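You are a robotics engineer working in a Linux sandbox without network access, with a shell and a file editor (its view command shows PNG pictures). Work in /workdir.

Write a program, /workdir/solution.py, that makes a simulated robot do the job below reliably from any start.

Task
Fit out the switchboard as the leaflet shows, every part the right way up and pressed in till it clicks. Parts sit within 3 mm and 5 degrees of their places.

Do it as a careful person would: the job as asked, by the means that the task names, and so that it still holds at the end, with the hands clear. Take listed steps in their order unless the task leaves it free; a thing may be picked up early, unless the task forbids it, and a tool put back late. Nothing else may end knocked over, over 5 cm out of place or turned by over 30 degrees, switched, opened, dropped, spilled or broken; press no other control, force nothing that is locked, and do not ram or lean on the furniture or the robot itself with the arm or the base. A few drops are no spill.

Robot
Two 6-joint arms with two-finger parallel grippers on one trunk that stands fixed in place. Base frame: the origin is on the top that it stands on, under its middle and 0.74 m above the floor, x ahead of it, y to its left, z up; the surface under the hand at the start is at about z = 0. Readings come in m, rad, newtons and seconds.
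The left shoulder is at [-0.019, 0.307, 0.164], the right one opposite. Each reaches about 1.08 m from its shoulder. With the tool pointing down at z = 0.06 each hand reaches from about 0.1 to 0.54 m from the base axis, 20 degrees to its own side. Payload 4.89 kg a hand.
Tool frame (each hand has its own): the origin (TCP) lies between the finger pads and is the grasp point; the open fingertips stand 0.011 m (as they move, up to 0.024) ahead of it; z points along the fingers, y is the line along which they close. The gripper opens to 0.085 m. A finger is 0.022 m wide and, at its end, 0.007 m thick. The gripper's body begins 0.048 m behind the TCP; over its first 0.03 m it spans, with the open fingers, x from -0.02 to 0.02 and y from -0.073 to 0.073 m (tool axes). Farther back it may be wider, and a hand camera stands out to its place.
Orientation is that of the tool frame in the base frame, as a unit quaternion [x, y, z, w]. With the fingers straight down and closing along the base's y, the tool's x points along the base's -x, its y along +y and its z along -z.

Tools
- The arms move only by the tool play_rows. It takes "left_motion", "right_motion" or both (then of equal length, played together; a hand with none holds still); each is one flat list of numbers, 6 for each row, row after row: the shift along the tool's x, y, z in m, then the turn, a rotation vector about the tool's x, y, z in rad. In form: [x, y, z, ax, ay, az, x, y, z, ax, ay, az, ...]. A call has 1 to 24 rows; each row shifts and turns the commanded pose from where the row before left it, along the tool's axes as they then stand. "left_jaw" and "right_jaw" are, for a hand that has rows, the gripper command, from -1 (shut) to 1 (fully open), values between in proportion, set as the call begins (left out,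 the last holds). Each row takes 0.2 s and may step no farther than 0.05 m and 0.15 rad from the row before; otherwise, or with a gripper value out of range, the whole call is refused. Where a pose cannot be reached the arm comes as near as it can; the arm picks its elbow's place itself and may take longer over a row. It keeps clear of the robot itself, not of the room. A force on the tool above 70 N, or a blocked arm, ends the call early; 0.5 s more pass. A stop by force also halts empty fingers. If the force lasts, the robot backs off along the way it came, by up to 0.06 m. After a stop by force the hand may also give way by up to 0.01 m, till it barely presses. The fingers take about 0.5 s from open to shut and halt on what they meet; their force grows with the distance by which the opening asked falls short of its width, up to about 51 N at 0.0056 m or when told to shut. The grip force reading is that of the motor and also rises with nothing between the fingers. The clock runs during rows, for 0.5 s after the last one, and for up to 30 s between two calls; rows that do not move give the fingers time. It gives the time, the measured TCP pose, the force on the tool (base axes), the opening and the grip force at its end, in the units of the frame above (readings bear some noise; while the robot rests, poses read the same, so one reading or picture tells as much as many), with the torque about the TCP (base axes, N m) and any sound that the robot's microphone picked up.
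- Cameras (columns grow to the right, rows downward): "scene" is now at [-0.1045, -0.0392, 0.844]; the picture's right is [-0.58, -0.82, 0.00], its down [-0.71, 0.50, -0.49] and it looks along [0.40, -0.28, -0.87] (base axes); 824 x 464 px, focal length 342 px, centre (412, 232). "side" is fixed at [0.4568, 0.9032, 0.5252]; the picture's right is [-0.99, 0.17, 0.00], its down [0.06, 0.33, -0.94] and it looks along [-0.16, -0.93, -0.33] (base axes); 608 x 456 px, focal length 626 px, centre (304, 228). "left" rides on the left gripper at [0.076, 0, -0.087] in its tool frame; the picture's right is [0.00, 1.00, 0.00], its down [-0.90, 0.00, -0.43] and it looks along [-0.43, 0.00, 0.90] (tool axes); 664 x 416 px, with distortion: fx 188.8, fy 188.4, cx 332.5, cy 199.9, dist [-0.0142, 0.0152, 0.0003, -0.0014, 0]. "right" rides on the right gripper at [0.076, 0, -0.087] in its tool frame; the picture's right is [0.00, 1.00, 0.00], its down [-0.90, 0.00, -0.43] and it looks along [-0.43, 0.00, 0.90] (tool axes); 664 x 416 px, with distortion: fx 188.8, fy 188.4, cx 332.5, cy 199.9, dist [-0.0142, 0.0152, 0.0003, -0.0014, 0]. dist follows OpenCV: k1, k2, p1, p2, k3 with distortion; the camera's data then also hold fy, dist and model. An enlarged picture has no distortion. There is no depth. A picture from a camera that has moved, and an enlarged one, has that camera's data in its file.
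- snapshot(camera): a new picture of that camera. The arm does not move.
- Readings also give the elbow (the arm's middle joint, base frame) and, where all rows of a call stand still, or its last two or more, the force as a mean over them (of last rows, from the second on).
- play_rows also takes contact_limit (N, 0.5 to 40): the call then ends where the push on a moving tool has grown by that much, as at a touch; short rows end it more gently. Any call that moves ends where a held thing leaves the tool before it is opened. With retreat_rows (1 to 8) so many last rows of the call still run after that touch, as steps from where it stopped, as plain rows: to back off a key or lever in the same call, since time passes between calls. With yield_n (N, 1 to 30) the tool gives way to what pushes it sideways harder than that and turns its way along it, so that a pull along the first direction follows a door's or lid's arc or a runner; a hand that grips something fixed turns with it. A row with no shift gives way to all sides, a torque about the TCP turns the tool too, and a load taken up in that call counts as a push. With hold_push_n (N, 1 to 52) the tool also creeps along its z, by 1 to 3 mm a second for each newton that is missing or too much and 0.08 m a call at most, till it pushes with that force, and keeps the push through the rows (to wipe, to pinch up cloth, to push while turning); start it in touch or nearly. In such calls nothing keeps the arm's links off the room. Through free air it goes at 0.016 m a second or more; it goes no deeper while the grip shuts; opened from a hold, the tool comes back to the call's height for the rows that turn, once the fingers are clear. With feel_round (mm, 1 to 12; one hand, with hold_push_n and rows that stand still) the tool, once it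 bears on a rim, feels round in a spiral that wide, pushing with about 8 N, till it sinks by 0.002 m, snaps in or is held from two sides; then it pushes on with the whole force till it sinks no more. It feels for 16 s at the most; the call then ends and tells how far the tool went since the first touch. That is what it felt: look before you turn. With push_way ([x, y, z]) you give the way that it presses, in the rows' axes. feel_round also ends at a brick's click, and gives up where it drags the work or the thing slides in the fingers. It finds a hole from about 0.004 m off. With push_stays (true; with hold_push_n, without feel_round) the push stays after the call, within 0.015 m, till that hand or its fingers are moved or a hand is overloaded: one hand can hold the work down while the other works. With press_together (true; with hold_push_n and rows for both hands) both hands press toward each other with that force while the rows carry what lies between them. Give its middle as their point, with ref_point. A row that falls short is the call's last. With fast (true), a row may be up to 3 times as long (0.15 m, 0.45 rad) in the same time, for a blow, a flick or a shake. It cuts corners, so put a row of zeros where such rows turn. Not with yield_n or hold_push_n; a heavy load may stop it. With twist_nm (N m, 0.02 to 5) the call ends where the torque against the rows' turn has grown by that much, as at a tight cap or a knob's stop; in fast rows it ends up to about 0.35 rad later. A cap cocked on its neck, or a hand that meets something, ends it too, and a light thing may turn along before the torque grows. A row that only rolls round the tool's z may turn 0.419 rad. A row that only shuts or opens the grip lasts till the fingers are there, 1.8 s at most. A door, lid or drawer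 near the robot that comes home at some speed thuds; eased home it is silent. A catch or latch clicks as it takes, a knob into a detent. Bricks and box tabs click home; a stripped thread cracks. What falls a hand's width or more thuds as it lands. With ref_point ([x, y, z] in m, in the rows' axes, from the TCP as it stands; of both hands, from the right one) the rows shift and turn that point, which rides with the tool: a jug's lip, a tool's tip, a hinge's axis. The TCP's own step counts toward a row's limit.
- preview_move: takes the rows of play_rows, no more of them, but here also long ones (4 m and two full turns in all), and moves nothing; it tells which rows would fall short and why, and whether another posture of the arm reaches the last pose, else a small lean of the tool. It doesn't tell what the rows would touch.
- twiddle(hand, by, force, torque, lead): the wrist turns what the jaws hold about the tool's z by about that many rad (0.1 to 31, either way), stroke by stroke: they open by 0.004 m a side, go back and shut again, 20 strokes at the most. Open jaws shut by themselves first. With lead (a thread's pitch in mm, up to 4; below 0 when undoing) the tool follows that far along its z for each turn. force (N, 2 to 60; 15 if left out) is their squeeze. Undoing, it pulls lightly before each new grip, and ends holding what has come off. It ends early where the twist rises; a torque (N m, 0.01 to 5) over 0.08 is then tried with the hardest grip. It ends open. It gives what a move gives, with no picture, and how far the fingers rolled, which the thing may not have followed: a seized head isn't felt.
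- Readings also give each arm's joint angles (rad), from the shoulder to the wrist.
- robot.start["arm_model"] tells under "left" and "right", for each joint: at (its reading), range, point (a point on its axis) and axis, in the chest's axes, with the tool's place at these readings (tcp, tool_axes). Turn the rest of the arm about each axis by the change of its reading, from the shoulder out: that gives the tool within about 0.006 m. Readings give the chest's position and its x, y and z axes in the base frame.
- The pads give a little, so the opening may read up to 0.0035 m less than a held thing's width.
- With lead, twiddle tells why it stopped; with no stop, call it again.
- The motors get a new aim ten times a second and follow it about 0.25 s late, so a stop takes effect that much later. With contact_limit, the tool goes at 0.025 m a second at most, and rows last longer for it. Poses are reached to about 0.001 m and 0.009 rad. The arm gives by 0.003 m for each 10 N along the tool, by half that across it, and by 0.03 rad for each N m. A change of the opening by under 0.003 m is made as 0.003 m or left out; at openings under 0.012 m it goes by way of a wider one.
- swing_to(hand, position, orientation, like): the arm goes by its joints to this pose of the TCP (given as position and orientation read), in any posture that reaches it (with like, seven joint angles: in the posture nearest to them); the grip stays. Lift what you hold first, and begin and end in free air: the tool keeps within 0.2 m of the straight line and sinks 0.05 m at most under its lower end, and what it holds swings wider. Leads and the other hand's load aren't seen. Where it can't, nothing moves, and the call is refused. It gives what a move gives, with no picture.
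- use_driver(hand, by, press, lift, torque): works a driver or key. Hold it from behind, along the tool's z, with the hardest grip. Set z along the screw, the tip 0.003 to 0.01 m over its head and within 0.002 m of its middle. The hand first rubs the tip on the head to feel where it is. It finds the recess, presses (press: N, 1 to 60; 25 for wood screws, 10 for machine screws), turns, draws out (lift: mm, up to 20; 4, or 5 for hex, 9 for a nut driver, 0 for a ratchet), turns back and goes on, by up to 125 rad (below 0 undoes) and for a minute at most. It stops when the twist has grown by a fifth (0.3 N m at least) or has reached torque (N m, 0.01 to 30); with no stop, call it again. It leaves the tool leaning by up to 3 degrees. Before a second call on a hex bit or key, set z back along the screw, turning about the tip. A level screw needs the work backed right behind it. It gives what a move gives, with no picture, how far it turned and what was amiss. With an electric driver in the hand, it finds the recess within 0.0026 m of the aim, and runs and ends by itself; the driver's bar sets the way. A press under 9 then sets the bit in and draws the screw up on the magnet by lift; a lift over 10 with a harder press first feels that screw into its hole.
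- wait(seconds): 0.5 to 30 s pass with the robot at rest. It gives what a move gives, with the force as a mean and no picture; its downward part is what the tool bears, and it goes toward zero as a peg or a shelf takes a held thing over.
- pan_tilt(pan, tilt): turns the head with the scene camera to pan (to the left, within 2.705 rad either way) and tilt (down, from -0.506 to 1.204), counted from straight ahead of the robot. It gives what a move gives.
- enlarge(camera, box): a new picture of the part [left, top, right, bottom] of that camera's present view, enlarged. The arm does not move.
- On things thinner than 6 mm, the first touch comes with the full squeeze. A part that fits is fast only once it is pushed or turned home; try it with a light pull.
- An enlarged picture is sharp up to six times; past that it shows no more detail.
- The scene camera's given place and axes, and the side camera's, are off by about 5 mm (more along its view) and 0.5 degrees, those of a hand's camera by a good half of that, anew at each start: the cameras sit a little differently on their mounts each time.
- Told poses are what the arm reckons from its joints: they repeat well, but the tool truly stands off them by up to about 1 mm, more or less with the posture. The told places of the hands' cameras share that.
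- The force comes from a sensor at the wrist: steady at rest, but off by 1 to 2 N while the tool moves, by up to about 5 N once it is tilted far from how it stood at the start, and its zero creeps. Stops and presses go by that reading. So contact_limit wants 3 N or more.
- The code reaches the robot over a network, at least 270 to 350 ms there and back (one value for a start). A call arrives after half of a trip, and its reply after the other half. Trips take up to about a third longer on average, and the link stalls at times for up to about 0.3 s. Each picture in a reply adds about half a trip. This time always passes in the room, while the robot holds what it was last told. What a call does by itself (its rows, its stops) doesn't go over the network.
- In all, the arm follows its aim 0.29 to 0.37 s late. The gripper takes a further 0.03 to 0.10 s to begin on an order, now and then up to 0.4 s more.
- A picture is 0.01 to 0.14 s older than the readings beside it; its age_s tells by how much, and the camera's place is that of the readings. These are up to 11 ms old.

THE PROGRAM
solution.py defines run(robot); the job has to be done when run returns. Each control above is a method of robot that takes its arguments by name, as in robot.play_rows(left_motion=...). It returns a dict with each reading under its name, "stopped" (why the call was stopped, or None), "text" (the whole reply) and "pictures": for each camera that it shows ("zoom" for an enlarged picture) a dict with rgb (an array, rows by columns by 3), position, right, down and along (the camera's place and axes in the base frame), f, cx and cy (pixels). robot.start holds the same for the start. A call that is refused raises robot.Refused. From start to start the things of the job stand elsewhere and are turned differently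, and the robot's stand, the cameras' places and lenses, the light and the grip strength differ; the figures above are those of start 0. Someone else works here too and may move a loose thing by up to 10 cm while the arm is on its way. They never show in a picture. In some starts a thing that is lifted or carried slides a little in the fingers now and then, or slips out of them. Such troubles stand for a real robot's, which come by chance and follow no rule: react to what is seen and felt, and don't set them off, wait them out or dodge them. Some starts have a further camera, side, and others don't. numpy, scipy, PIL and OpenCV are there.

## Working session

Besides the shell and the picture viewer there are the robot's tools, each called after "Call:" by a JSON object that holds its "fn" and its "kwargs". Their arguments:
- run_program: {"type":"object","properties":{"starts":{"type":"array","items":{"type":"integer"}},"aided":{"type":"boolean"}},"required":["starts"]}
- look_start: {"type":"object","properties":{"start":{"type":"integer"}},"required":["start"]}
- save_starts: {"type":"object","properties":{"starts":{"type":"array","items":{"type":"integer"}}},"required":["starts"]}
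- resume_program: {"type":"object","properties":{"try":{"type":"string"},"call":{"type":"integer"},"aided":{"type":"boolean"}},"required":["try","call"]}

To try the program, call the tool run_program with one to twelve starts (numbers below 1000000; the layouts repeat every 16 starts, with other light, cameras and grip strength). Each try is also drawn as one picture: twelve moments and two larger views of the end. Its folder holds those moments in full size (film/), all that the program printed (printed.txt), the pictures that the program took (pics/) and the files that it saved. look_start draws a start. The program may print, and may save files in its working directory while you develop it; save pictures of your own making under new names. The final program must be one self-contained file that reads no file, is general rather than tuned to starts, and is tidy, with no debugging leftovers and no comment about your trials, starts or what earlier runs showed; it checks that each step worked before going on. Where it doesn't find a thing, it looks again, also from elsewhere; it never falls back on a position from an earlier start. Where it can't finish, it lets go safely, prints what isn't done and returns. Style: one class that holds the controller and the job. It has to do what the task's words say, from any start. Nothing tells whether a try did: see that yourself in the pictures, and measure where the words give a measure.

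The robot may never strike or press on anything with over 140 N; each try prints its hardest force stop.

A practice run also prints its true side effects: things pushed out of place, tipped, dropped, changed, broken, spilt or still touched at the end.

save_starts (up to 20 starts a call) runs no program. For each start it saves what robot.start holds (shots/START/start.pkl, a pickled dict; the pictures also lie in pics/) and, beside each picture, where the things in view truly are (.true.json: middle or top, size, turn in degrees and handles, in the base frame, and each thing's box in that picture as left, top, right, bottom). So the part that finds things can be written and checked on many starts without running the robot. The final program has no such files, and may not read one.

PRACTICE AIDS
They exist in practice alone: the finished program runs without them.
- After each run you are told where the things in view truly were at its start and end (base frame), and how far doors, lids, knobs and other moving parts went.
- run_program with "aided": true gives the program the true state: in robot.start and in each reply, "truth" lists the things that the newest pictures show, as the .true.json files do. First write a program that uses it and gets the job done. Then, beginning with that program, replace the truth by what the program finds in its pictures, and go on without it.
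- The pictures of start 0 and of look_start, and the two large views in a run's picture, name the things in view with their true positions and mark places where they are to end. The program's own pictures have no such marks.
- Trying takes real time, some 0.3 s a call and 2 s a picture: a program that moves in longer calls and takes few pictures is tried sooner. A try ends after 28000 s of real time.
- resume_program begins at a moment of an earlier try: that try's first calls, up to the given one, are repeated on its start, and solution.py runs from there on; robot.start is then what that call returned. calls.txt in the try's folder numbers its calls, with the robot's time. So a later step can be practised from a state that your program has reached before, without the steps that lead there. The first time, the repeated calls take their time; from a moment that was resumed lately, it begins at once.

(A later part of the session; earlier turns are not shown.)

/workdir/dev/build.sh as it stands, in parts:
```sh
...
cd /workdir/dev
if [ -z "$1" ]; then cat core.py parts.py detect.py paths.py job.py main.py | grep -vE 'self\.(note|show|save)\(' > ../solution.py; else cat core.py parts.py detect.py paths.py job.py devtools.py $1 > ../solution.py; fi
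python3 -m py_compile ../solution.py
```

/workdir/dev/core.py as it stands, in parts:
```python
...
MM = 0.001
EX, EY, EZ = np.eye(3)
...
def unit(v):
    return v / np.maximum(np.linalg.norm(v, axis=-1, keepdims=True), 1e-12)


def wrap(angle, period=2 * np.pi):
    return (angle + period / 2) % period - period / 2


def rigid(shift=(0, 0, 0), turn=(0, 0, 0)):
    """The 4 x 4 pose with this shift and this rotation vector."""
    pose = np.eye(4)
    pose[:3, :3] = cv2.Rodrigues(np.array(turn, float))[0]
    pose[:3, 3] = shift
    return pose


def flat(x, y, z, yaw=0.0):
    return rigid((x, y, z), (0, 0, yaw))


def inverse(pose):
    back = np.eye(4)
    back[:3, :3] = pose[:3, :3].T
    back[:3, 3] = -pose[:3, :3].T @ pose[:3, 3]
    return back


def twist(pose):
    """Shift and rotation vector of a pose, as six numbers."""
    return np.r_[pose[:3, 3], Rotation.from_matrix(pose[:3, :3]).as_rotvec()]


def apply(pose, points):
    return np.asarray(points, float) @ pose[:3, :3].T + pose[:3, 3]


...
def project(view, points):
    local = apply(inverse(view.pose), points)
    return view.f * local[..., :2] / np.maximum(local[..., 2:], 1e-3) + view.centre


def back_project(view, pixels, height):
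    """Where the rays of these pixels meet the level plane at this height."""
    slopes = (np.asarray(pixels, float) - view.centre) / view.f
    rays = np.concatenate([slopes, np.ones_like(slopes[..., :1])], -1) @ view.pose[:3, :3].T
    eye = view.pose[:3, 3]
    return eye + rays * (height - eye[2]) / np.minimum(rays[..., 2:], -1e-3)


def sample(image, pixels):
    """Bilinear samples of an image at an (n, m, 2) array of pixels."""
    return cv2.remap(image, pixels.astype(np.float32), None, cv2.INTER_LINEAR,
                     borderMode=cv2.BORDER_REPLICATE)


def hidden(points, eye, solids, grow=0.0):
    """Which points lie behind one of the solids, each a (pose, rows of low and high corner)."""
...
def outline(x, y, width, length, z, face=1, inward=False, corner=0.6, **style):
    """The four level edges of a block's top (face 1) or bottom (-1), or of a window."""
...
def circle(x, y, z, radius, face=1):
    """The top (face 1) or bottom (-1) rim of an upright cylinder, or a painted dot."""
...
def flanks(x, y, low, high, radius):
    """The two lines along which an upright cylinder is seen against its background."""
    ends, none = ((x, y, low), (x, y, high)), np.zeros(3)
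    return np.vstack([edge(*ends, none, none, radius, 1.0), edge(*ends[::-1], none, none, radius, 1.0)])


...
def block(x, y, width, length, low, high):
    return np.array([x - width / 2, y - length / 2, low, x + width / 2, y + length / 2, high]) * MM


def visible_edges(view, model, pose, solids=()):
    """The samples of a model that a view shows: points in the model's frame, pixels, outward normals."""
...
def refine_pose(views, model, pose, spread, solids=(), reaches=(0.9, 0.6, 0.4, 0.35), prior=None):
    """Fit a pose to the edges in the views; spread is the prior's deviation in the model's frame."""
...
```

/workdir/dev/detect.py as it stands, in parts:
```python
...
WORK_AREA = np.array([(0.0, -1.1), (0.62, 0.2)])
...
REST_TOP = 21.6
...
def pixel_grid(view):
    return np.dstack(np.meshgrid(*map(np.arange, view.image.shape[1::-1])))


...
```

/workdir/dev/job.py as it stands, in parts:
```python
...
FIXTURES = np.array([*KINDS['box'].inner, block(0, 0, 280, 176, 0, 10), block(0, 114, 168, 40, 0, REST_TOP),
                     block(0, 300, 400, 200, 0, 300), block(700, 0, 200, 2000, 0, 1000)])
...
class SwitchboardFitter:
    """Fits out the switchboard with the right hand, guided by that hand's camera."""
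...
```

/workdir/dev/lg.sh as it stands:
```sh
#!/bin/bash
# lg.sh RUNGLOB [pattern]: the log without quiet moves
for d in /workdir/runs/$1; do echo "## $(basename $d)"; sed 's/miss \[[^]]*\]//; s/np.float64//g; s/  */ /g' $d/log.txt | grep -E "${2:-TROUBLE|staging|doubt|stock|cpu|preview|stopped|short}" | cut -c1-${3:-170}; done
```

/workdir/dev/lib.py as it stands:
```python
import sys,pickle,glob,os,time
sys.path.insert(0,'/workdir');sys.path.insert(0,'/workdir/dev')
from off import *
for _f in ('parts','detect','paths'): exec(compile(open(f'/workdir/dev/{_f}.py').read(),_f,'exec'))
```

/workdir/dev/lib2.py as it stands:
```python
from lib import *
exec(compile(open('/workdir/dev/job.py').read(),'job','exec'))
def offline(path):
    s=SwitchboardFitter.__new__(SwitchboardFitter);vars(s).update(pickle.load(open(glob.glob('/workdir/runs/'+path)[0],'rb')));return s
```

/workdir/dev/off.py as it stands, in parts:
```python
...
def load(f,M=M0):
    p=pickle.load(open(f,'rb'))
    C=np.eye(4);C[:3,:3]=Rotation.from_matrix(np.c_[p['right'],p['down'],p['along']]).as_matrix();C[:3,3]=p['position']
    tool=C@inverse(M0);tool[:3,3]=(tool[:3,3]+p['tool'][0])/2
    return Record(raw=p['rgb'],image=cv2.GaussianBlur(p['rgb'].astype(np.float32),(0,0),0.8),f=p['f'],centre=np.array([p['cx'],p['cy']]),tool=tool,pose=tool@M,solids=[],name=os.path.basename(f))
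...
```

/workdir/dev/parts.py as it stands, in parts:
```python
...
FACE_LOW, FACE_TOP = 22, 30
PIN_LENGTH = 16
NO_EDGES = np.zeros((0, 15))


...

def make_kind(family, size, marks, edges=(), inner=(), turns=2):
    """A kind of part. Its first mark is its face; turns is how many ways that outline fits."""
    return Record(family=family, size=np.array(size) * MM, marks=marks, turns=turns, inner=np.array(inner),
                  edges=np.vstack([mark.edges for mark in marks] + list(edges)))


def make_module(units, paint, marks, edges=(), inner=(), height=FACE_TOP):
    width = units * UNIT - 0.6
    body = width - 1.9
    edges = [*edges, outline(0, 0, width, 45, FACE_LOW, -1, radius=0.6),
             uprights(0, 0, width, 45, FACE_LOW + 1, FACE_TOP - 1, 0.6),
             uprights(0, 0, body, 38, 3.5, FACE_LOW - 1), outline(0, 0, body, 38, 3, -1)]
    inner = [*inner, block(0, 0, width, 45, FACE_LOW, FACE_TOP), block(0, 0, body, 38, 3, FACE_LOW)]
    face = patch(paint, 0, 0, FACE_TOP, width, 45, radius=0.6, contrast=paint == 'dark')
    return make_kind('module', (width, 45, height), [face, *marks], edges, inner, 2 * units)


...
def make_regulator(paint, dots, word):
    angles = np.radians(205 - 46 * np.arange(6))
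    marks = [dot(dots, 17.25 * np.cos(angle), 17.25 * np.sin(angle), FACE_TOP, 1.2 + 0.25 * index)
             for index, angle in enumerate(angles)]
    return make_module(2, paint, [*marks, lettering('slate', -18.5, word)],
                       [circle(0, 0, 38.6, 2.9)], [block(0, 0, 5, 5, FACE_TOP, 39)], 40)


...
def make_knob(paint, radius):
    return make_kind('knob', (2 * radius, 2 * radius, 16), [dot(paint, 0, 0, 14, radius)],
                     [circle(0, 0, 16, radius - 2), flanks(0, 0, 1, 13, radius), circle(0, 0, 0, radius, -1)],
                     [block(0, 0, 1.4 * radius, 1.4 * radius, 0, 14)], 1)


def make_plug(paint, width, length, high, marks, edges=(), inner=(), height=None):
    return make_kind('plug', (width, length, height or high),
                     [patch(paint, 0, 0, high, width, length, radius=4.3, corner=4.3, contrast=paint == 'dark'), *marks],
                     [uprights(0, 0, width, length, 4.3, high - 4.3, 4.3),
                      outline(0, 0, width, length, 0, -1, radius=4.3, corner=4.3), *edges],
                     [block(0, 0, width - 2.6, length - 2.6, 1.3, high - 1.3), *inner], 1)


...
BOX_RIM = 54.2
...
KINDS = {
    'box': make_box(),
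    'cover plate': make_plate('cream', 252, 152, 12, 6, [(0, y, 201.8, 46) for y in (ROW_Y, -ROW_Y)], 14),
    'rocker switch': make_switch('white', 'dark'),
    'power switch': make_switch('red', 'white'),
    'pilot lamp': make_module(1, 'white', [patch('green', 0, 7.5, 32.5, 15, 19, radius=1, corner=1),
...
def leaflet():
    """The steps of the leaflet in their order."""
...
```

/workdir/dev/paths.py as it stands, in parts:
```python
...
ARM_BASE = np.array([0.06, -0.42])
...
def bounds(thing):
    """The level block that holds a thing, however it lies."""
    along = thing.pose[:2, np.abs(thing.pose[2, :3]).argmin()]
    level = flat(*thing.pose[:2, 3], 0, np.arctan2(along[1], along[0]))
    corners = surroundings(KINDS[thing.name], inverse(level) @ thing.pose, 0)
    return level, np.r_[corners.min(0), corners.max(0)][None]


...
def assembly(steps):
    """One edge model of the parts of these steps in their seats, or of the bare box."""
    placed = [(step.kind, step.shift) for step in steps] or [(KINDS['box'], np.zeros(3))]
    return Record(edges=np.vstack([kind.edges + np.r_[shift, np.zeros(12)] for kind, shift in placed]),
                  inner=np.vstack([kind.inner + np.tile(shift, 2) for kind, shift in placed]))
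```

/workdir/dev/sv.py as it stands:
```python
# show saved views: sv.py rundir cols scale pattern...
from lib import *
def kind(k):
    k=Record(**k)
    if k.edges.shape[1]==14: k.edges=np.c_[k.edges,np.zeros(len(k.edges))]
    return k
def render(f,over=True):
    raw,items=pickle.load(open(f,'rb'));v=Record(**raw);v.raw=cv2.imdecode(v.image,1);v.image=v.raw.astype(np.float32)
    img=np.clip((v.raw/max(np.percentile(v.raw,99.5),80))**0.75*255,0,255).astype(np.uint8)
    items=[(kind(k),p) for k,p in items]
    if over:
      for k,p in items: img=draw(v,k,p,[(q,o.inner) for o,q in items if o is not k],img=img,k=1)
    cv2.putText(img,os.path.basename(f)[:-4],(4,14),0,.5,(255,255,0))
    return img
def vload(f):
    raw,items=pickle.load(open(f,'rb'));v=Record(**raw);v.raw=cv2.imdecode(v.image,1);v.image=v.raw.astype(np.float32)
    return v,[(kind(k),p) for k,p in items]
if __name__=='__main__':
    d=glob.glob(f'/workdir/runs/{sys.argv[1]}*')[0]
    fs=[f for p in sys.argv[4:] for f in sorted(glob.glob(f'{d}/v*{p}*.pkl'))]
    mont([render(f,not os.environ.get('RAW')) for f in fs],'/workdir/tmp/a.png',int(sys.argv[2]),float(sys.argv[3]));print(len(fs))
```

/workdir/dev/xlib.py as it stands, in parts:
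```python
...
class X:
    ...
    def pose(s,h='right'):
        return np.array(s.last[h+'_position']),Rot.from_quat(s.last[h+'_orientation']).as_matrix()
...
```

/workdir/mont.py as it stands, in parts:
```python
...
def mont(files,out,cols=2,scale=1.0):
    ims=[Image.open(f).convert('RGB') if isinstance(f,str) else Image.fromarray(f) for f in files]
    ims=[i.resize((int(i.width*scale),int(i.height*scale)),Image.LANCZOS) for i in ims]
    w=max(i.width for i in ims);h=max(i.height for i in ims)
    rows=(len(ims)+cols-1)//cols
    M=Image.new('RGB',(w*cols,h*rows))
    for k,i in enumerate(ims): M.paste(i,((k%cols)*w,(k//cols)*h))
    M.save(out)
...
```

Call:
{"fn": "run_program", "kwargs": {"starts": [0,2,4,9], "aided": true}}

```text
start 0: the program ran to its end; ended at 394 s after 267 calls; force stops 0; side effects: none; picture: runs/030_start0/film.png
truly, at the start (base frame, m): grid frame middle [0.339, -0.131, 0.007], turned -87.0 degrees; pilot lamp module middle [0.121, -0.626, 0.016], turned -66.0 degrees; rocker switch module middle [0.213, -0.243, 0.017], turned -90.0 degrees; rocker switch module middle [0.221, -0.738, 0.017], turned -107.0 degrees; rocker switch module middle [0.141, -0.127, 0.017], turned -95.0 degrees; bell push module middle [0.139, -0.085, 0.017], turned -80.0 degrees; fan regulator module middle [0.121, -0.007, 0.02], turned -86.0 degrees; dimmer module middle [0.167, 0.064, 0.02], turned -90.0 degrees; power switch module middle [0.202, -0.82, 0.017], turned -76.0 degrees; socket module middle [0.141, -0.744, 0.015], turned -120.0 degrees; rocker switch module middle [0.197, -0.628, 0.017], turned -63.0 degrees; rocker switch module middle [0.205, -0.089, 0.017], turned -114.0 degrees; charging port module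 middle [0.138, -0.194, 0.015], turned -74.0 degrees; power switch module middle [0.188, -0.684, 0.017], turned -95.0 degrees; socket module middle [0.283, -0.899, 0.015], turned -123.0 degrees; cover plate middle [0.344, -0.688, 0.006], turned -91.0 degrees
truly, at the end (base frame, m):

start 2: the program ran to its end; ended at 430 s after 281 calls; force stops 0; side effects: none; picture: runs/030_start2/film.png
truly, at the start (base frame, m): grid frame middle [0.359, -0.117, 0.007], turned -82.0 degrees; pilot lamp module middle [0.089, -0.541, 0.016], turned -80.0 degrees; rocker switch module middle [0.2, -0.177, 0.017], turned -95.0 degrees; rocker switch module middle [0.15, -0.672, 0.017], turned -97.0 degrees; rocker switch module middle [0.225, -0.137, 0.017], turned -87.0 degrees; bell push module middle [0.142, -0.089, 0.017], turned -127.0 degrees; fan regulator module middle [0.165, 0.07, 0.02], turned -115.0 degrees; dimmer module middle [0.296, 0.058, 0.02], turned -104.0 degrees; power switch module middle [0.162, -0.745, 0.017], turned -63.0 degrees; socket module middle [0.172, -0.898, 0.015], turned -66.0 degrees; rocker switch module middle [0.212, -0.608, 0.017], turned -53.0 degrees; rocker switch module middle [0.208, -0.055, 0.017], turned -58.0 degrees; charging port module middle [0.137, -0.23, 0.015], turned -66.0 degrees; power switch module middle [0.214, -0.686, 0.017], turned -85.0 degrees; socket module middle [0.295, -0.876, 0.015], turned -105.0 degrees; cover plate middle [0.37, -0.667, 0.006], turned -82.0 degrees
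truly, at the end (base frame, m): grid frame middle [0.273, -0.4, 0.051], turned -90.0 degrees; pilot lamp module middle [0.303, -0.311, 0.052], turned -90.0 degrees; rocker switch module middle [0.199, -0.717, 0.024], turned -65.0 degrees; rocker switch module middle [0.353, -0.893, 0.011], turned 117.0 degrees; rocker switch module middle [0.333, 0.108, 0.017], turned -95.0 degrees; bell push module middle [0.142, -0.089, 0.017], turned -127.0 degrees; fan regulator module middle [0.333, -0.201, 0.022], turned 162.0 degrees; dimmer module middle [0.296, 0.058, 0.02], turned -104.0 degrees; power switch module middle [0.16, -0.747, 0.017], turned -65.0 degrees; socket module middle [0.172, -0.898, 0.015], turned -66.0 degrees; rocker switch module middle [0.212, -0.608, 0.017], turned -53.0 degrees; rocker switch module middle [0.208, -0.055, 0.017], turned -58.0 degrees; charging port module middle [0.137, -0.23, 0.015], turned -66.0 degrees; power switch module middle [0.214, -0.686, 0.017], turned -85.0 degrees; socket module middle [0.299, -0.478, 0.065], turned -89.0 degrees; cover plate middle [0.37, -0.667, 0.006], turned -82.0 degrees

start 4: the program ran to its end; ended at 548 s after 369 calls; force stops 0; side effects: none; picture: runs/030_start4/film.png
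truly, at the start (base frame, m): grid frame middle [0.334, -0.214, 0.007], turned -85.0 degrees; pilot lamp module middle [0.093, -0.681, 0.016], turned -98.0 degrees; rocker switch module middle [0.205, -0.283, 0.017], turned -75.0 degrees; rocker switch module middle [0.131, -0.775, 0.017], turned -102.0 degrees; rocker switch module middle [0.151, -0.212, 0.017], turned -112.0 degrees; bell push module middle [0.114, -0.125, 0.017], turned -52.0 degrees; fan regulator module middle [0.134, -0.023, 0.02], turned -108.0 degrees; dimmer module middle [0.242, -0.019, 0.02], turned -57.0 degrees; power switch module middle [0.229, -0.832, 0.017], turned -98.0 degrees; socket module middle [0.076, -0.856, 0.015], turned -84.0 degrees; rocker switch module middle [0.167, -0.672, 0.017], turned -56.0 degrees; rocker switch module middle [0.212, -0.14, 0.017], turned -110.0 degrees; charging port module middle [0.116, -0.292, 0.015], turned -85.0 degrees; power switch module middle [0.258, -0.759, 0.017], turned -102.0 degrees; socket module middle [0.279, -0.889, 0.015], turned -100.0 degrees; cover plate middle [0.423, -0.781, 0.006], turned -86.0 degrees
truly, at the end (base frame, m): grid frame middle [0.273, -0.5, 0.051], turned -90.0 degrees; pilot lamp module middle [0.303, -0.411, 0.052], turned -90.0 degrees; rocker switch module middle [0.205, -0.283, 0.017], turned -75.0 degrees; rocker switch module middle [0.303, -0.433, 0.053], turned -90.0 degrees; rocker switch module middle [0.151, -0.212, 0.017], turned -112.0 degrees; bell push module middle [0.303, -0.5, 0.053], turned -91.0 degrees; dimmer module middle [0.354, -0.07, 0.02], turned -64.0 degrees; power switch module middle [0.279, -0.609, 0.069], turned -99.0 degrees; socket module middle [0.076, -0.856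, 0.015], turned -84.0 degrees; rocker switch module middle [0.303, -0.478, 0.053], turned -90.0 degrees; rocker switch module middle [0.303, -0.455, 0.053], turned -90.0 degrees; charging port module middle [0.116, -0.292, 0.015], turned -85.0 degrees; power switch module middle [0.258, -0.759, 0.017], turned -102.0 degrees; socket module middle [0.296, -0.961, 0.021], turned -128.0 degrees; cover plate middle [0.423, -0.781, 0.006], turned -86.0 degrees; fan knob middle [0.342, -0.309, 0.008], turned 179.0 degrees

start 9: the program ran to its end; ended at 428 s after 279 calls; force stops 0; side effects: none; picture: runs/030_start9/film.png
truly, at the start (base frame, m): grid frame middle [0.33, -0.228, 0.007], turned -93.0 degrees; pilot lamp module middle [0.112, -0.68, 0.016], turned -92.0 degrees; rocker switch module middle [0.208, -0.334, 0.017], turned -69.0 degrees; rocker switch module middle [0.12, -0.806, 0.017], turned -93.0 degrees; rocker switch module middle [0.211, -0.231, 0.017], turned -116.0 degrees; bell push module middle [0.149, -0.122, 0.017], turned -88.0 degrees; fan regulator module middle [0.163, -0.029, 0.02], turned -112.0 degrees; dimmer module middle [0.244, 0.004, 0.02], turned -104.0 degrees; power switch module middle [0.193, -0.931, 0.017], turned -119.0 degrees; socket module middle [0.076, -0.93, 0.015], turned -122.0 degrees; rocker switch module middle [0.123, -0.581, 0.017], turned -111.0 degrees; rocker switch module middle [0.172, -0.175, 0.017], turned -63.0 degrees; charging port module middle [0.107, -0.266, 0.015], turned -92.0 degrees; power switch module middle [0.178, -0.732, 0.017], turned -120.0 degrees; socket module middle [0.199, -0.994, 0.015], turned -87.0 degrees; cover plate middle [0.335, -0.788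, 0.006], turned -92.0 degrees
truly, at the end (base frame, m): grid frame middle [0.273, -0.5, 0.051], turned -90.0 degrees; rocker switch module middle [0.208, -0.334, 0.017], turned -69.0 degrees; rocker switch module middle [0.388, -0.185, 0.017], turned -165.0 degrees; rocker switch module middle [0.29, -0.119, 0.011], turned 25.0 degrees; bell push module middle [0.149, -0.122, 0.017], turned -88.0 degrees; fan regulator module middle [0.163, -0.029, 0.02], turned -112.0 degrees; dimmer module middle [0.244, 0.004, 0.02], turned -104.0 degrees; power switch module middle [0.283, -0.447, 0.069], turned -60.0 degrees; socket module middle [0.076, -0.93, 0.015], turned -122.0 degrees; rocker switch module middle [0.196, -0.825, 0.011], turned 96.0 degrees; charging port module middle [0.37, -0.053, 0.021], turned -101.0 degrees; power switch module middle [0.178, -0.732, 0.017], turned -120.0 degrees; socket module middle [0.199, -0.994, 0.015], turned -87.0 degrees; cover plate middle [0.336, -0.788, 0.006], turned -92.0 degrees; fan knob middle [0.26, -0.131, 0.008], turned -18.0 degrees; dimmer knob middle [0.268, -0.577, 0.066], turned 148.0 degrees
```

```bash
cd /workdir/dev; ./lg.sh '030*' 'TROUBLE' 100; cat > s1.py <<'EOF'
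from lib2 import *
from sv import vload
def drops():
    for d in sorted(glob.glob('/workdir/runs/030*')):
        for k in range(8):
            if os.path.exists(f'{d}/drop{k}.pkl'):
                name,point,st,truth=pickle.load(open(f'{d}/drop{k}.pkl','rb'))
                s=SwitchboardFitter.__new__(SwitchboardFitter);vars(s).update(st)
                yield f'{d[-1]}.{k}',name,point,s,[vload(f)[0] for f in sorted(glob.glob(f'{d}/v*drop{k}.pkl'))],truth
def bright(v): return np.clip((v.raw/max(np.percentile(v.raw,99.5),80))**0.75*255,0,255).astype(np.uint8)
if __name__=='__main__':
    ims=[]
    for tag,name,point,s,views,truth in drops():
        v=views[1 if len(views)>2 else 0];im=bright(v)[:,124:540].copy();cv2.putText(im,f'{tag} {name}',(4,24),0,.9,(255,255,0),2);ims.append(im)
    mont(ims,'/workdir/tmp/a.png',7,0.55);print(len(ims))
EOF
python3 s1.py
```

```text
## 030_start0
## 030_start2
[226 348] TROUBLE it no longer lies where it was seen
## 030_start4
[333 495] TROUBLE the hand was stopped
[337 500] TROUBLE the hand was stopped on its way
[367 545] TROUBLE the hand was stopped on its way
## 030_start9
28
```

View /workdir/tmp/a.png

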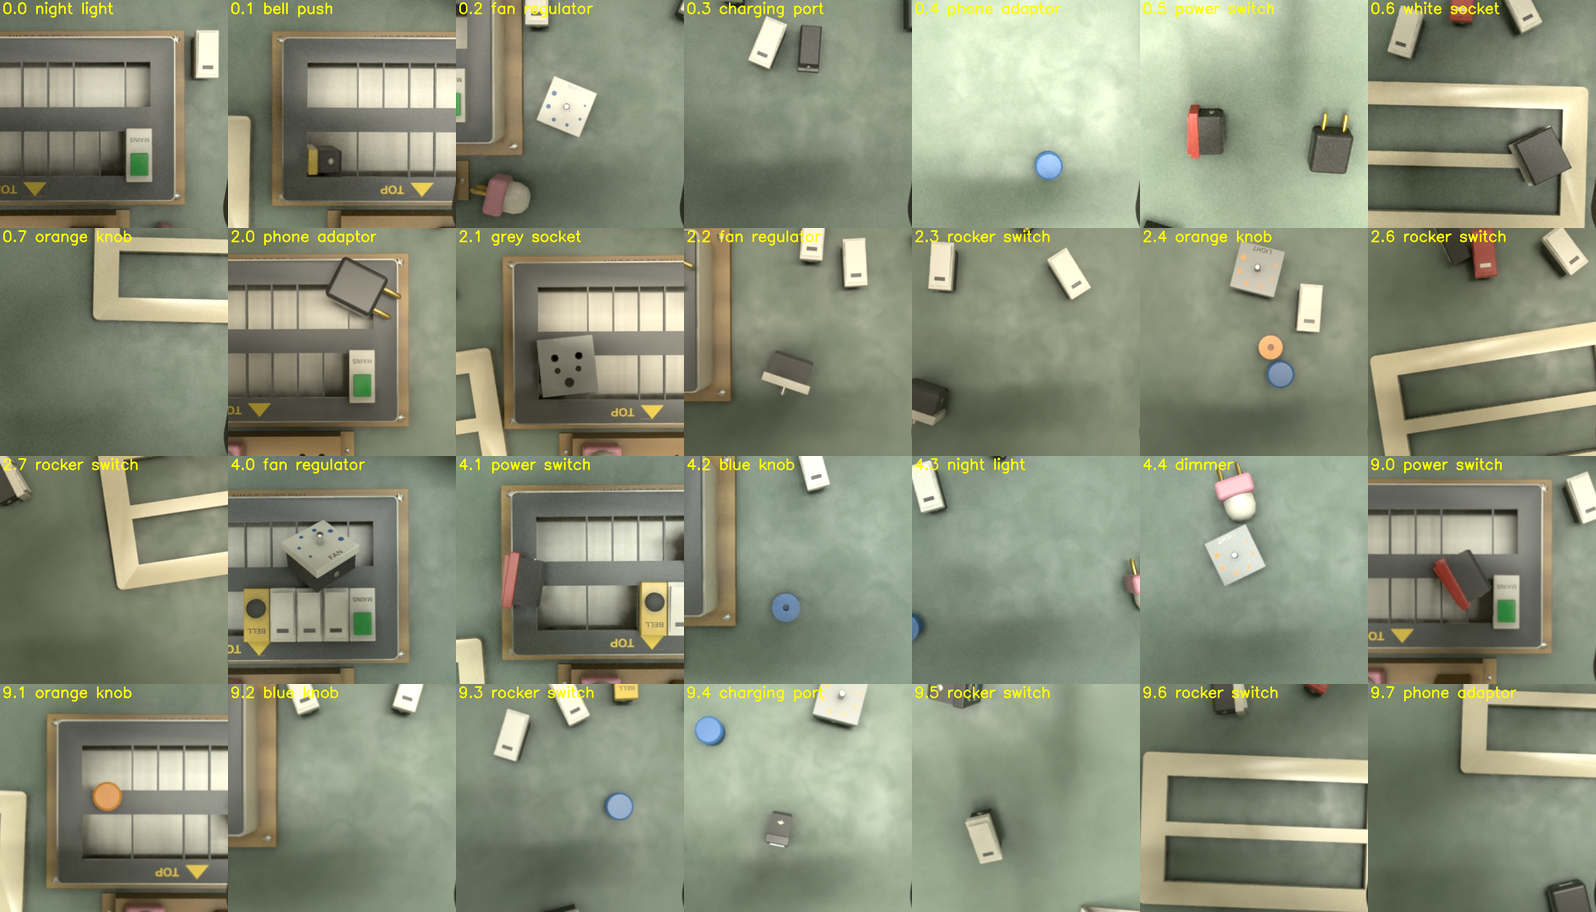

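```bash
cd /workdir/dev; cat > s2.py <<'EOF'
from s1 import *
want={'0.5':[(0.41,0.57),(0.84,0.64)],'0.2':[(0.22,0.85)],'2.2':[(0.45,0.65)],'4.2':[(0.45,0.66)],'0.6':[(0.75,0.68)],'2.0':[(0.58,0.26)],'4.4':[(0.42,0.18)]}
ims=[]
for tag,name,point,s,views,truth in drops():
    for u,w in want.get(tag,[]):
        v=views[1 if len(views)>2 else 0];P=back_project(v,np.array([124+416*u,416*w]),0.07 if tag=='2.0' else 0.015)
        for v in (views[0],views[1]):
            c=project(v,P[None])[0];k=v.f/np.linalg.norm(P-v.pose[:3,3])*MM
            ims.append(cv2.resize(cv2.getRectSubPix(bright(v),(int(80*k),int(80*k)),tuple(map(float,c))),(320,320),interpolation=cv2.INTER_CUBIC))
mont(ims,'/workdir/tmp/a.png',4,1)
EOF
python3 s2.py
```

```text
(no output)
```

View /workdir/tmp/a.png

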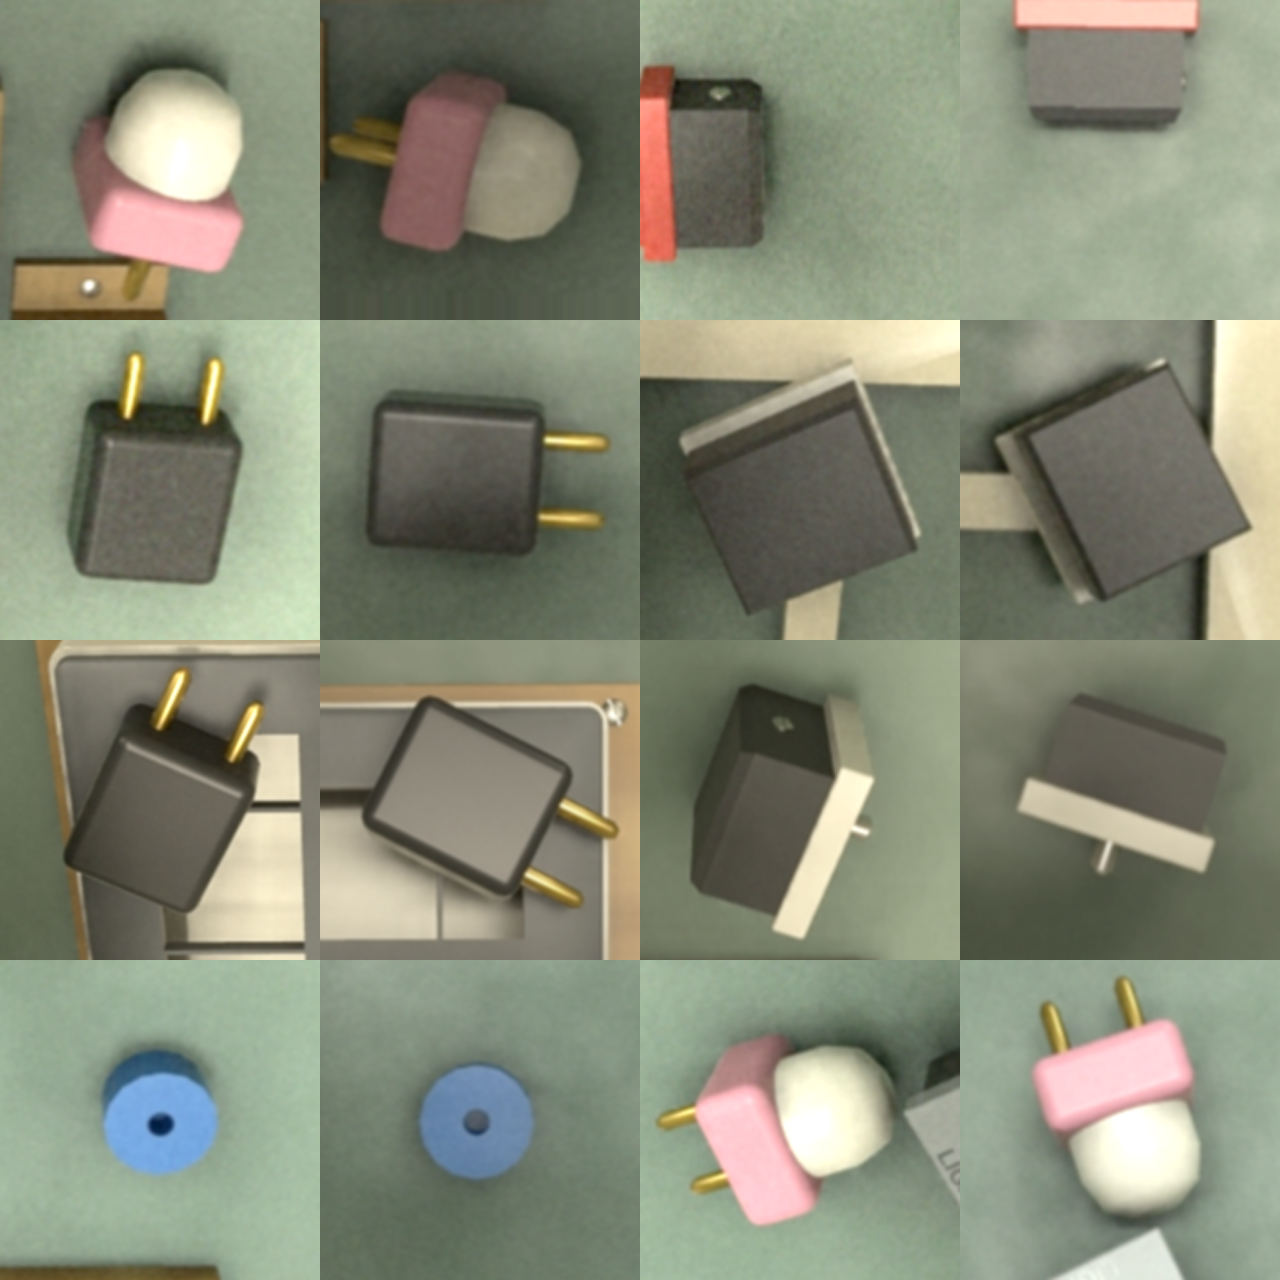

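```bash
cd /workdir/dev; python3 - <<'EOF'
s=open('parts.py').read()
def rep(a,b,n=1):
    global s
    assert s.count(a)==n,(a,s.count(a))
    s=s.replace(a,b)
rep("outline(0, 0, body, 38, 3, -1)]","outline(0, 0, body, 38, 3, -1),\n             outline(0, 0, body - 2.6, 35.4, 0, -1)]")
rep("[circle(0, 0, 38.6, 2.9)]","[circle(0, 0, 38.6, 2.9), flanks(0, 0, 32, 38, 2.9)]")
rep("circle(0, 0, 0, radius, -1)],","circle(0, 0, 0, radius, -1),\n                      circle(0, 0, 0, KNOB_BORE, -1)],")
rep("outline(0, 0, width, length, 0, -1, radius=4.3, corner=4.3), *edges],","outline(0, 0, width, length, 0, -1, radius=4.3, corner=4.3),\n                      *[flanks(x, 0, 2 - PIN_LENGTH, -1, 2) for x in (-9.5, 9.5)], *edges],")
rep("PIN_LENGTH = 16\n","PIN_LENGTH = 16\nKNOB_BORE = 3.3\n")
open('parts_new.py','w').write(s)
EOF
cat > q8.py <<'EOF'
from lib2 import *
from sv import vload
G={};exec(open('core.py').read()+open('parts_new.py').read(),G);NEW=G['KINDS']
R={}
for d in sorted(glob.glob('/workdir/runs/029*')):
    steps=leaflet();log=open(d+'/log.txt').read().split('\n');marks=[(int(l[1:].split()[0]),int(l.split()[3])) for l in log if ' == ' in l]
    for f in sorted(glob.glob(d+'/v*_align.pkl')+glob.glob(d+'/v*_held.pkl')):
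        c=int(os.path.basename(f)[1:5]);st=steps[[k for cc,k in marks if cc<c][-1]]
        if st.kind.family=='plate': continue
        v,items=vload(f);P=items[0][1];sp=[1.5*MM]*3+[.02]*3
        a,b=[refine_pose([v],k,P,sp) for k in (st.kind,NEW[st.name])]
        R.setdefault(st.name,[]).append([a.support,b.support,a.count,b.count,*np.abs(twist(inverse(a.pose)@b.pose))*1e3])
for n,r in R.items(): print(n,len(r),np.mean(r,0),np.max(r,0)[4:])
EOF
python3 q8.py
```

```text
pilot lamp 17 [ 0.92  0.9  88.71 98.88  0.06  0.01  0.01  0.2   2.14  0.13] [0.12 0.03 0.03 0.84 5.36 0.58]
rocker switch 85 [  0.91   0.9  126.76 136.72   0.09   0.01   0.01   0.21   2.78   0.36] [ 0.56  0.06  0.06  1.9  17.13  2.38]
bell push 16 [  0.73   0.66 114.06 131.06   0.29   0.02   0.14   0.58   8.14   0.66] [ 0.66  0.08  0.67  2.3  16.48  2.26]
fan regulator 16 [  0.85   0.83 160.5  189.5    0.09   0.01   0.05   0.38   2.02   0.16] [0.18 0.03 0.13 1.23 7.31 0.38]
dimmer 16 [  0.83   0.83 160.62 189.75   0.08   0.01   0.06   0.4    2.47   0.22] [0.11 0.03 0.14 1.43 4.36 0.75]
power switch 33 [  0.88   0.85 126.34 135.1    0.11   0.     0.01   0.13   3.51   0.64] [ 0.96  0.03  0.08  1.28 24.67  4.86]
white socket 16 [  0.91   0.91 137.75 142.     0.06   0.     0.03   0.08   0.56   0.11] [0.27 0.02 0.14 0.63 2.68 1.16]
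charging port 19 [  0.9    0.89 103.33 105.86   0.     0.03   0.03   0.42   0.06   0.07] [0.01 0.13 0.14 1.84 0.4  0.63]
grey socket 16 [  0.88   0.88 141.25 147.88   0.03   0.     0.02   0.08   0.77   0.06] [0.27 0.03 0.16 0.86 6.74 0.56]
blue knob 12 [ 0.88  0.88 83.67 83.67  0.    0.    0.    0.    0.    0.  ] [0. 0. 0. 0. 0. 0.]
orange knob 12 [ 0.89  0.89 83.5  83.5   0.    0.    0.    0.    0.    0.  ] [0. 0. 0. 0. 0. 0.]
phone adaptor 12 [ 0.9   0.89 70.46 70.71  0.    0.    0.    0.    0.    0.  ] [0.   0.   0.   0.05 0.01 0.03]
night light 17 [ 0.66  0.66 53.78 53.78  0.    0.    0.    0.    0.    0.  ] [0. 0. 0. 0. 0. 0.]
```

```bash
cd /workdir/dev; rm parts_new.py; python3 - <<'EOF'
s=open('parts.py').read()
def rep(a,b,n=1):
    global s
    assert s.count(a)==n,(a,s.count(a))
    s=s.replace(a,b)
rep('''def make_kind(family, size, marks, edges=(), inner=(), turns=2):
    """A kind of part. Its first mark is its face; turns is how many ways that outline fits."""
    return Record(family=family, size=np.array(size) * MM, marks=marks, turns=turns, inner=np.array(inner),
                  edges=np.vstack([mark.edges for mark in marks] + list(edges)))
''','''def make_kind(family, size, marks, edges=(), inner=(), turns=2, underside=()):
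    """A kind of part. Its first mark is its face; turns is how many ways that outline fits."""
    edges, inner = np.vstack([mark.edges for mark in marks] + list(edges)), np.array(inner)
    return Record(family=family, size=np.array(size) * MM, marks=marks, turns=turns, inner=inner, edges=edges,
                  all_round=Record(edges=np.vstack([edges, *underside]), inner=inner))
''')
rep("""edges, inner, 2 * units)""","""edges, inner, 2 * units,
                     [outline(0, 0, body - 2.6, 35.4, 0, -1)])""")
rep("1.4 * radius, 0, 14)], 1)","1.4 * radius, 0, 14)], 1, [circle(0, 0, 0, KNOB_BORE, -1)])")
rep("1.3, high - 1.3), *inner], 1)","1.3, high - 1.3), *inner], 1,\n                     [flanks(x, 0, 2 - PIN_LENGTH, -1, 2) for x in (-9.5, 9.5)])")
rep("PIN_LENGTH = 16\n","PIN_LENGTH = 16\nKNOB_BORE = 3.3\n")
open('parts.py','w').write(s)
EOF
cat > stray.py <<'EOF'


# ------------------------------------------------- finding a part that fell

BINS = 8
CELL = 2 * MM


def direction_bins(normals):
    return np.rint(np.arctan2(normals[..., 1], normals[..., 0]) * BINS / np.pi).astype(int) % BINS


def aimed_view(view, point, half, pitch):
    """What a view shows round a point, as a camera aimed at that point would show it at this scale."""
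    way, size = point - view.pose[:3, 3], int(half / pitch)
    right = unit(np.cross(view.pose[:3, 1], way))
    pose = view.pose.copy()
    pose[:3, :3] = np.c_[right, np.cross(unit(way), right), unit(way)]
    grid = np.dstack(np.meshgrid(*[np.arange(-size, size + 1) * pitch] * 2))
    return Record(image=sample(view.image, project(view, point + grid @ pose[:3, :2].T)), pose=pose,
                  f=np.linalg.norm(way) / pitch, centre=np.array([size, size]), solids=view.solids)


def strange_edges(view, scene, width):
    """For each direction and pixel, how clearly an edge shows that nothing in the known scene accounts for."""
    across, down = (cv2.Sobel(view.image, cv2.CV_32F, *order) / 4 for order in ((1, 0), (0, 1)))
    slopes = np.array([np.linalg.norm(np.cos(angle) * across + np.sin(angle) * down, axis=-1)
                       for angle in np.pi * np.arange(BINS) / BINS])
    slopes *= 110 / (cv2.dilate(view.image.mean(-1), np.ones((9, 9))) + 30)
    edges = (np.tanh(np.maximum(slopes - 3, 0) / 10) * (slopes > 0.9 * slopes.max(0))).astype(np.float32)
    for model, pose in scene.models:
        seen = visible_edges(view, model, pose)
        strokes = np.rint(np.stack([seen.pixels - seen.stride, seen.pixels + seen.stride], 1)).astype(np.int32)
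        for index in range(BINS):
            cv2.polylines(edges[index], strokes[np.abs(wrap(direction_bins(seen.normal) - index, BINS)) < 2],
                          False, 0, width)
    ground = back_project(view, pixel_grid(view)[::3, ::3], 0)
    masked = hidden(ground.reshape(-1, 3), view.pose[:3, 3], scene.solids + view.solids, 3 * MM)
    return edges * (1 - cv2.resize(masked.reshape(ground.shape[:2]).astype(np.float32), edges.shape[:0:-1]))


def odd_spots(views, scene, size):
    """The points of the work area round which the views show the most strange edges, the oddest first."""
    pitch = 5 * MM
    grid = np.dstack(np.meshgrid(*[np.arange(*bounds, pitch) for bounds in WORK_AREA.T], 0.015)).reshape(-1, 3)
    on_box = (np.abs(apply(inverse(scene.box), grid)[:, :2]) < KINDS['box'].size[:2] / 2).all(1)
    grid[:, 2] += BOX_RIM * MM * on_box
    total, count = np.zeros((2, len(grid)))
    for view in views:
        pixels, distance = project(view, grid), np.linalg.norm(grid - view.pose[:3, 3], axis=1)
        shown = ((pixels > 10) & (pixels < np.array(view.image.shape[1::-1]) - 10)).all(1)
        shown &= ~hidden(grid, view.pose[:3, 3], [(scene.box, KINDS['box'].inner), *view.solids])
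        scale = view.f / np.median(distance[shown]) if shown.any() else 1
        density = cv2.GaussianBlur(strange_edges(view, scene, int(3 * MM * scale) + 2).max(0), (0, 0), size / 3 * scale)
        total += shown * sample(density, pixels[None])[0]
        count += shown
    oddness, spots = total / (count + 0.5), []
    while len(spots) < 12:
        spots.append(Record(point=grid[oddness.argmax()], oddness=oddness.max()))
        oddness = oddness * (np.linalg.norm((grid - spots[-1].point)[:, :2], axis=1) > 0.035)
    return spots


def templates(kind, distance):
    """The part's edges as they look from this distance, for attitudes all round, on a grid of cells."""
    count, middle = 240, kind.size * EZ / 2
    heights, spins = 1 - (2 * np.arange(count) + 1) / count, 2.39996 * np.arange(count)
    camera = Record(pose=np.eye(4), f=distance / CELL, centre=np.array([50, 50]), solids=[], image=np.empty((100, 100)))
    rolls = np.array([flat(0, 0, 0, roll) for roll in np.radians(np.arange(0, 360, 12))])
    for height, spin in zip(heights, spins):
        pose = rigid((0, 0, distance), (0, np.arccos(height), 0)) @ rigid(-middle, (0, 0, spin))
        seen = visible_edges(camera, kind.all_round, pose)
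        pixels, normals = (vectors @ rolls[:, :2, :2].transpose(0, 2, 1)
                           for vectors in (seen.pixels - camera.centre, seen.normal))
        yield Record(poses=rolls @ pose, cells=np.rint(pixels).astype(int), bins=direction_bins(normals),
                     weights=(np.linalg.norm(seen.stride, axis=1) * np.sqrt(seen.trust)).astype(np.float32))


def scan(view, edges, kind, reach):
    """Poses near the middle of an aimed view in which a part would account for its strange edges, the best first."""
    distance = view.f * CELL / 4
    cells = np.array([cv2.dilate(layer, np.ones((7, 7)))[::4, ::4] for layer in edges]) - 0.35
    steps, middle = int(reach / CELL), len(cells[0]) // 2
    windows = np.lib.stride_tricks.sliding_window_view(cells, (2 * steps + 1,) * 2, (1, 2))
    windows = np.ascontiguousarray(windows).reshape(*windows.shape[:3], -1)
    found = []
    for template in templates(kind, distance):
        rows, columns = (np.clip(template.cells[..., axis] + middle - steps, 0, len(windows[0]) - 1) for axis in (1, 0))
        scores = template.weights @ windows[template.bins, rows, columns]
        roll, place = np.unravel_index(scores.argmax(), scores.shape)
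        shift = (np.array(divmod(place, 2 * steps + 1))[::-1] - steps) * CELL
        found.append((scores.max(), view.pose @ rigid((*shift, 0)) @ template.poses[roll]))
    return [pose for _, pose in sorted(found, key=lambda pair: -pair[0])]


def account(views, maps, kind, pose):
    """The share of a part's edges that lie on strange edges of the views, and the length that they account for."""
    hits = length = 0
    for view, edges in zip(views, maps):
        seen = visible_edges(view, kind.all_round, pose)
        weights = np.linalg.norm(seen.stride, axis=1) / seen.scale * np.sqrt(seen.trust)
        columns, rows = np.rint(seen.pixels).astype(int).T
        hits, length = hits + weights @ edges[direction_bins(seen.normal), rows, columns], length + weights.sum()
    return hits / max(length, MM), hits - 0.35 * length


def fit_fallen(views, scene, kind, point):
    """The pose, whichever way up, of a part that lies near a point in views from several sides."""
    views = [aimed_view(view, point, 0.06, CELL / 4) for view in views]
    maps = [strange_edges(view, scene, 5) for view in views]
    loose = [np.array([cv2.dilate(layer, np.ones((7, 7))) for layer in edges]) for edges in maps]
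    starts = []
    for view, edges in zip(views, maps):
        for pose in scan(view, edges, kind, 0.022)[:20]:
            ray = unit(apply(pose, kind.size * EZ / 2) - view.pose[:3, 3])
            along = [rigid(depth * ray) @ pose for depth in np.arange(-0.03, 0.031, 0.005)]
            starts.append(max(((account(views, loose, kind, pose)[1], pose) for pose in along), key=lambda pair: pair[0]))
    fits = []
    for _, pose in sorted(starts, key=lambda pair: -pair[0])[:16]:
        fit = refine_pose(views, kind.all_round, pose, [5 * MM] * 3 + [0.2] * 3, reaches=(3, 3, 2, 1.5, 1, 0.8))
        fit.share, fit.length = account(views, maps, kind, fit.pose)
        fits.append(fit)
    return max(fits, key=lambda fit: fit.length)
EOF
cat > s3.py <<'EOF'
from s1 import *
exec(compile(open('/workdir/dev/stray.py').read(),'stray','exec'))
FIX=Record(inner=FIXTURES[:6],edges=np.vstack([KINDS['box'].edges,outline(0,0,236.6,136.5,BOX_RIM,inward=True,step=4),outline(0,0,279.5,175.5,8,step=4),outline(0,114,140,40,REST_TOP,step=4),outline(0,114,167.5,40,3.3,step=4)]))
def scene_of(s):
    plates=[t for t in s.things if KINDS[t.name].family=='plate']
    return Record(box=s.box,models=[(FIX,s.box),(assembly(s.fitted),s.box)]+[(KINDS[t.name],t.pose) for t in plates],
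       solids=[(s.box,FIXTURES[6:7]),(flat(*ARM_BASE,0),block(0,0,170,170,0,220)[None])]+[bounds(t) for t in s.things if t not in plates])
if __name__=='__main__':
  ims=[]
  for tag,name,point,s,views,truth in drops():
    if len(sys.argv)>1 and tag not in sys.argv[1:]: continue
    t=time.time();sc=scene_of(s);sp=odd_spots(views,sc,0.045)
    v=views[1 if len(views)>2 else 0];im=bright(v);e=strange_edges(v,sc,7).max(0);im=(im*0.6+e[...,None]*(100,0,100)).astype(np.uint8)
    for i,p in enumerate(sp[:4]):
        cv2.putText(im,f'{i}:{p.oddness*100:.0f}',tuple(project(v,p.point[None])[0].astype(int).tolist()),0,.9,(0,255,0),2)
    cv2.putText(im,f'{tag} {name}',(4,24),0,.9,(255,255,0),2);ims.append(im);print(tag,'%.1f'%(time.time()-t),end='; ')
  mont(ims,'/workdir/tmp/a.png',4,0.58)
EOF
python3 s3.py 0.0 0.1 0.2 0.5 0.6 2.0 2.1 2.3 2.4 2.7 4.0 4.1 9.0 9.1 9.4 9.6
```

```text
0.0 0.7; 0.1 0.6; 0.2 0.6; 0.5 0.4; 0.6 0.6; 2.0 0.6; 2.1 0.6; 2.3 0.6; 2.4 0.6; 2.7 0.4; 4.0 0.6; 4.1 0.6; 9.0 0.6; 9.1 0.6; 9.4 0.6; 9.6 0.5; 
```

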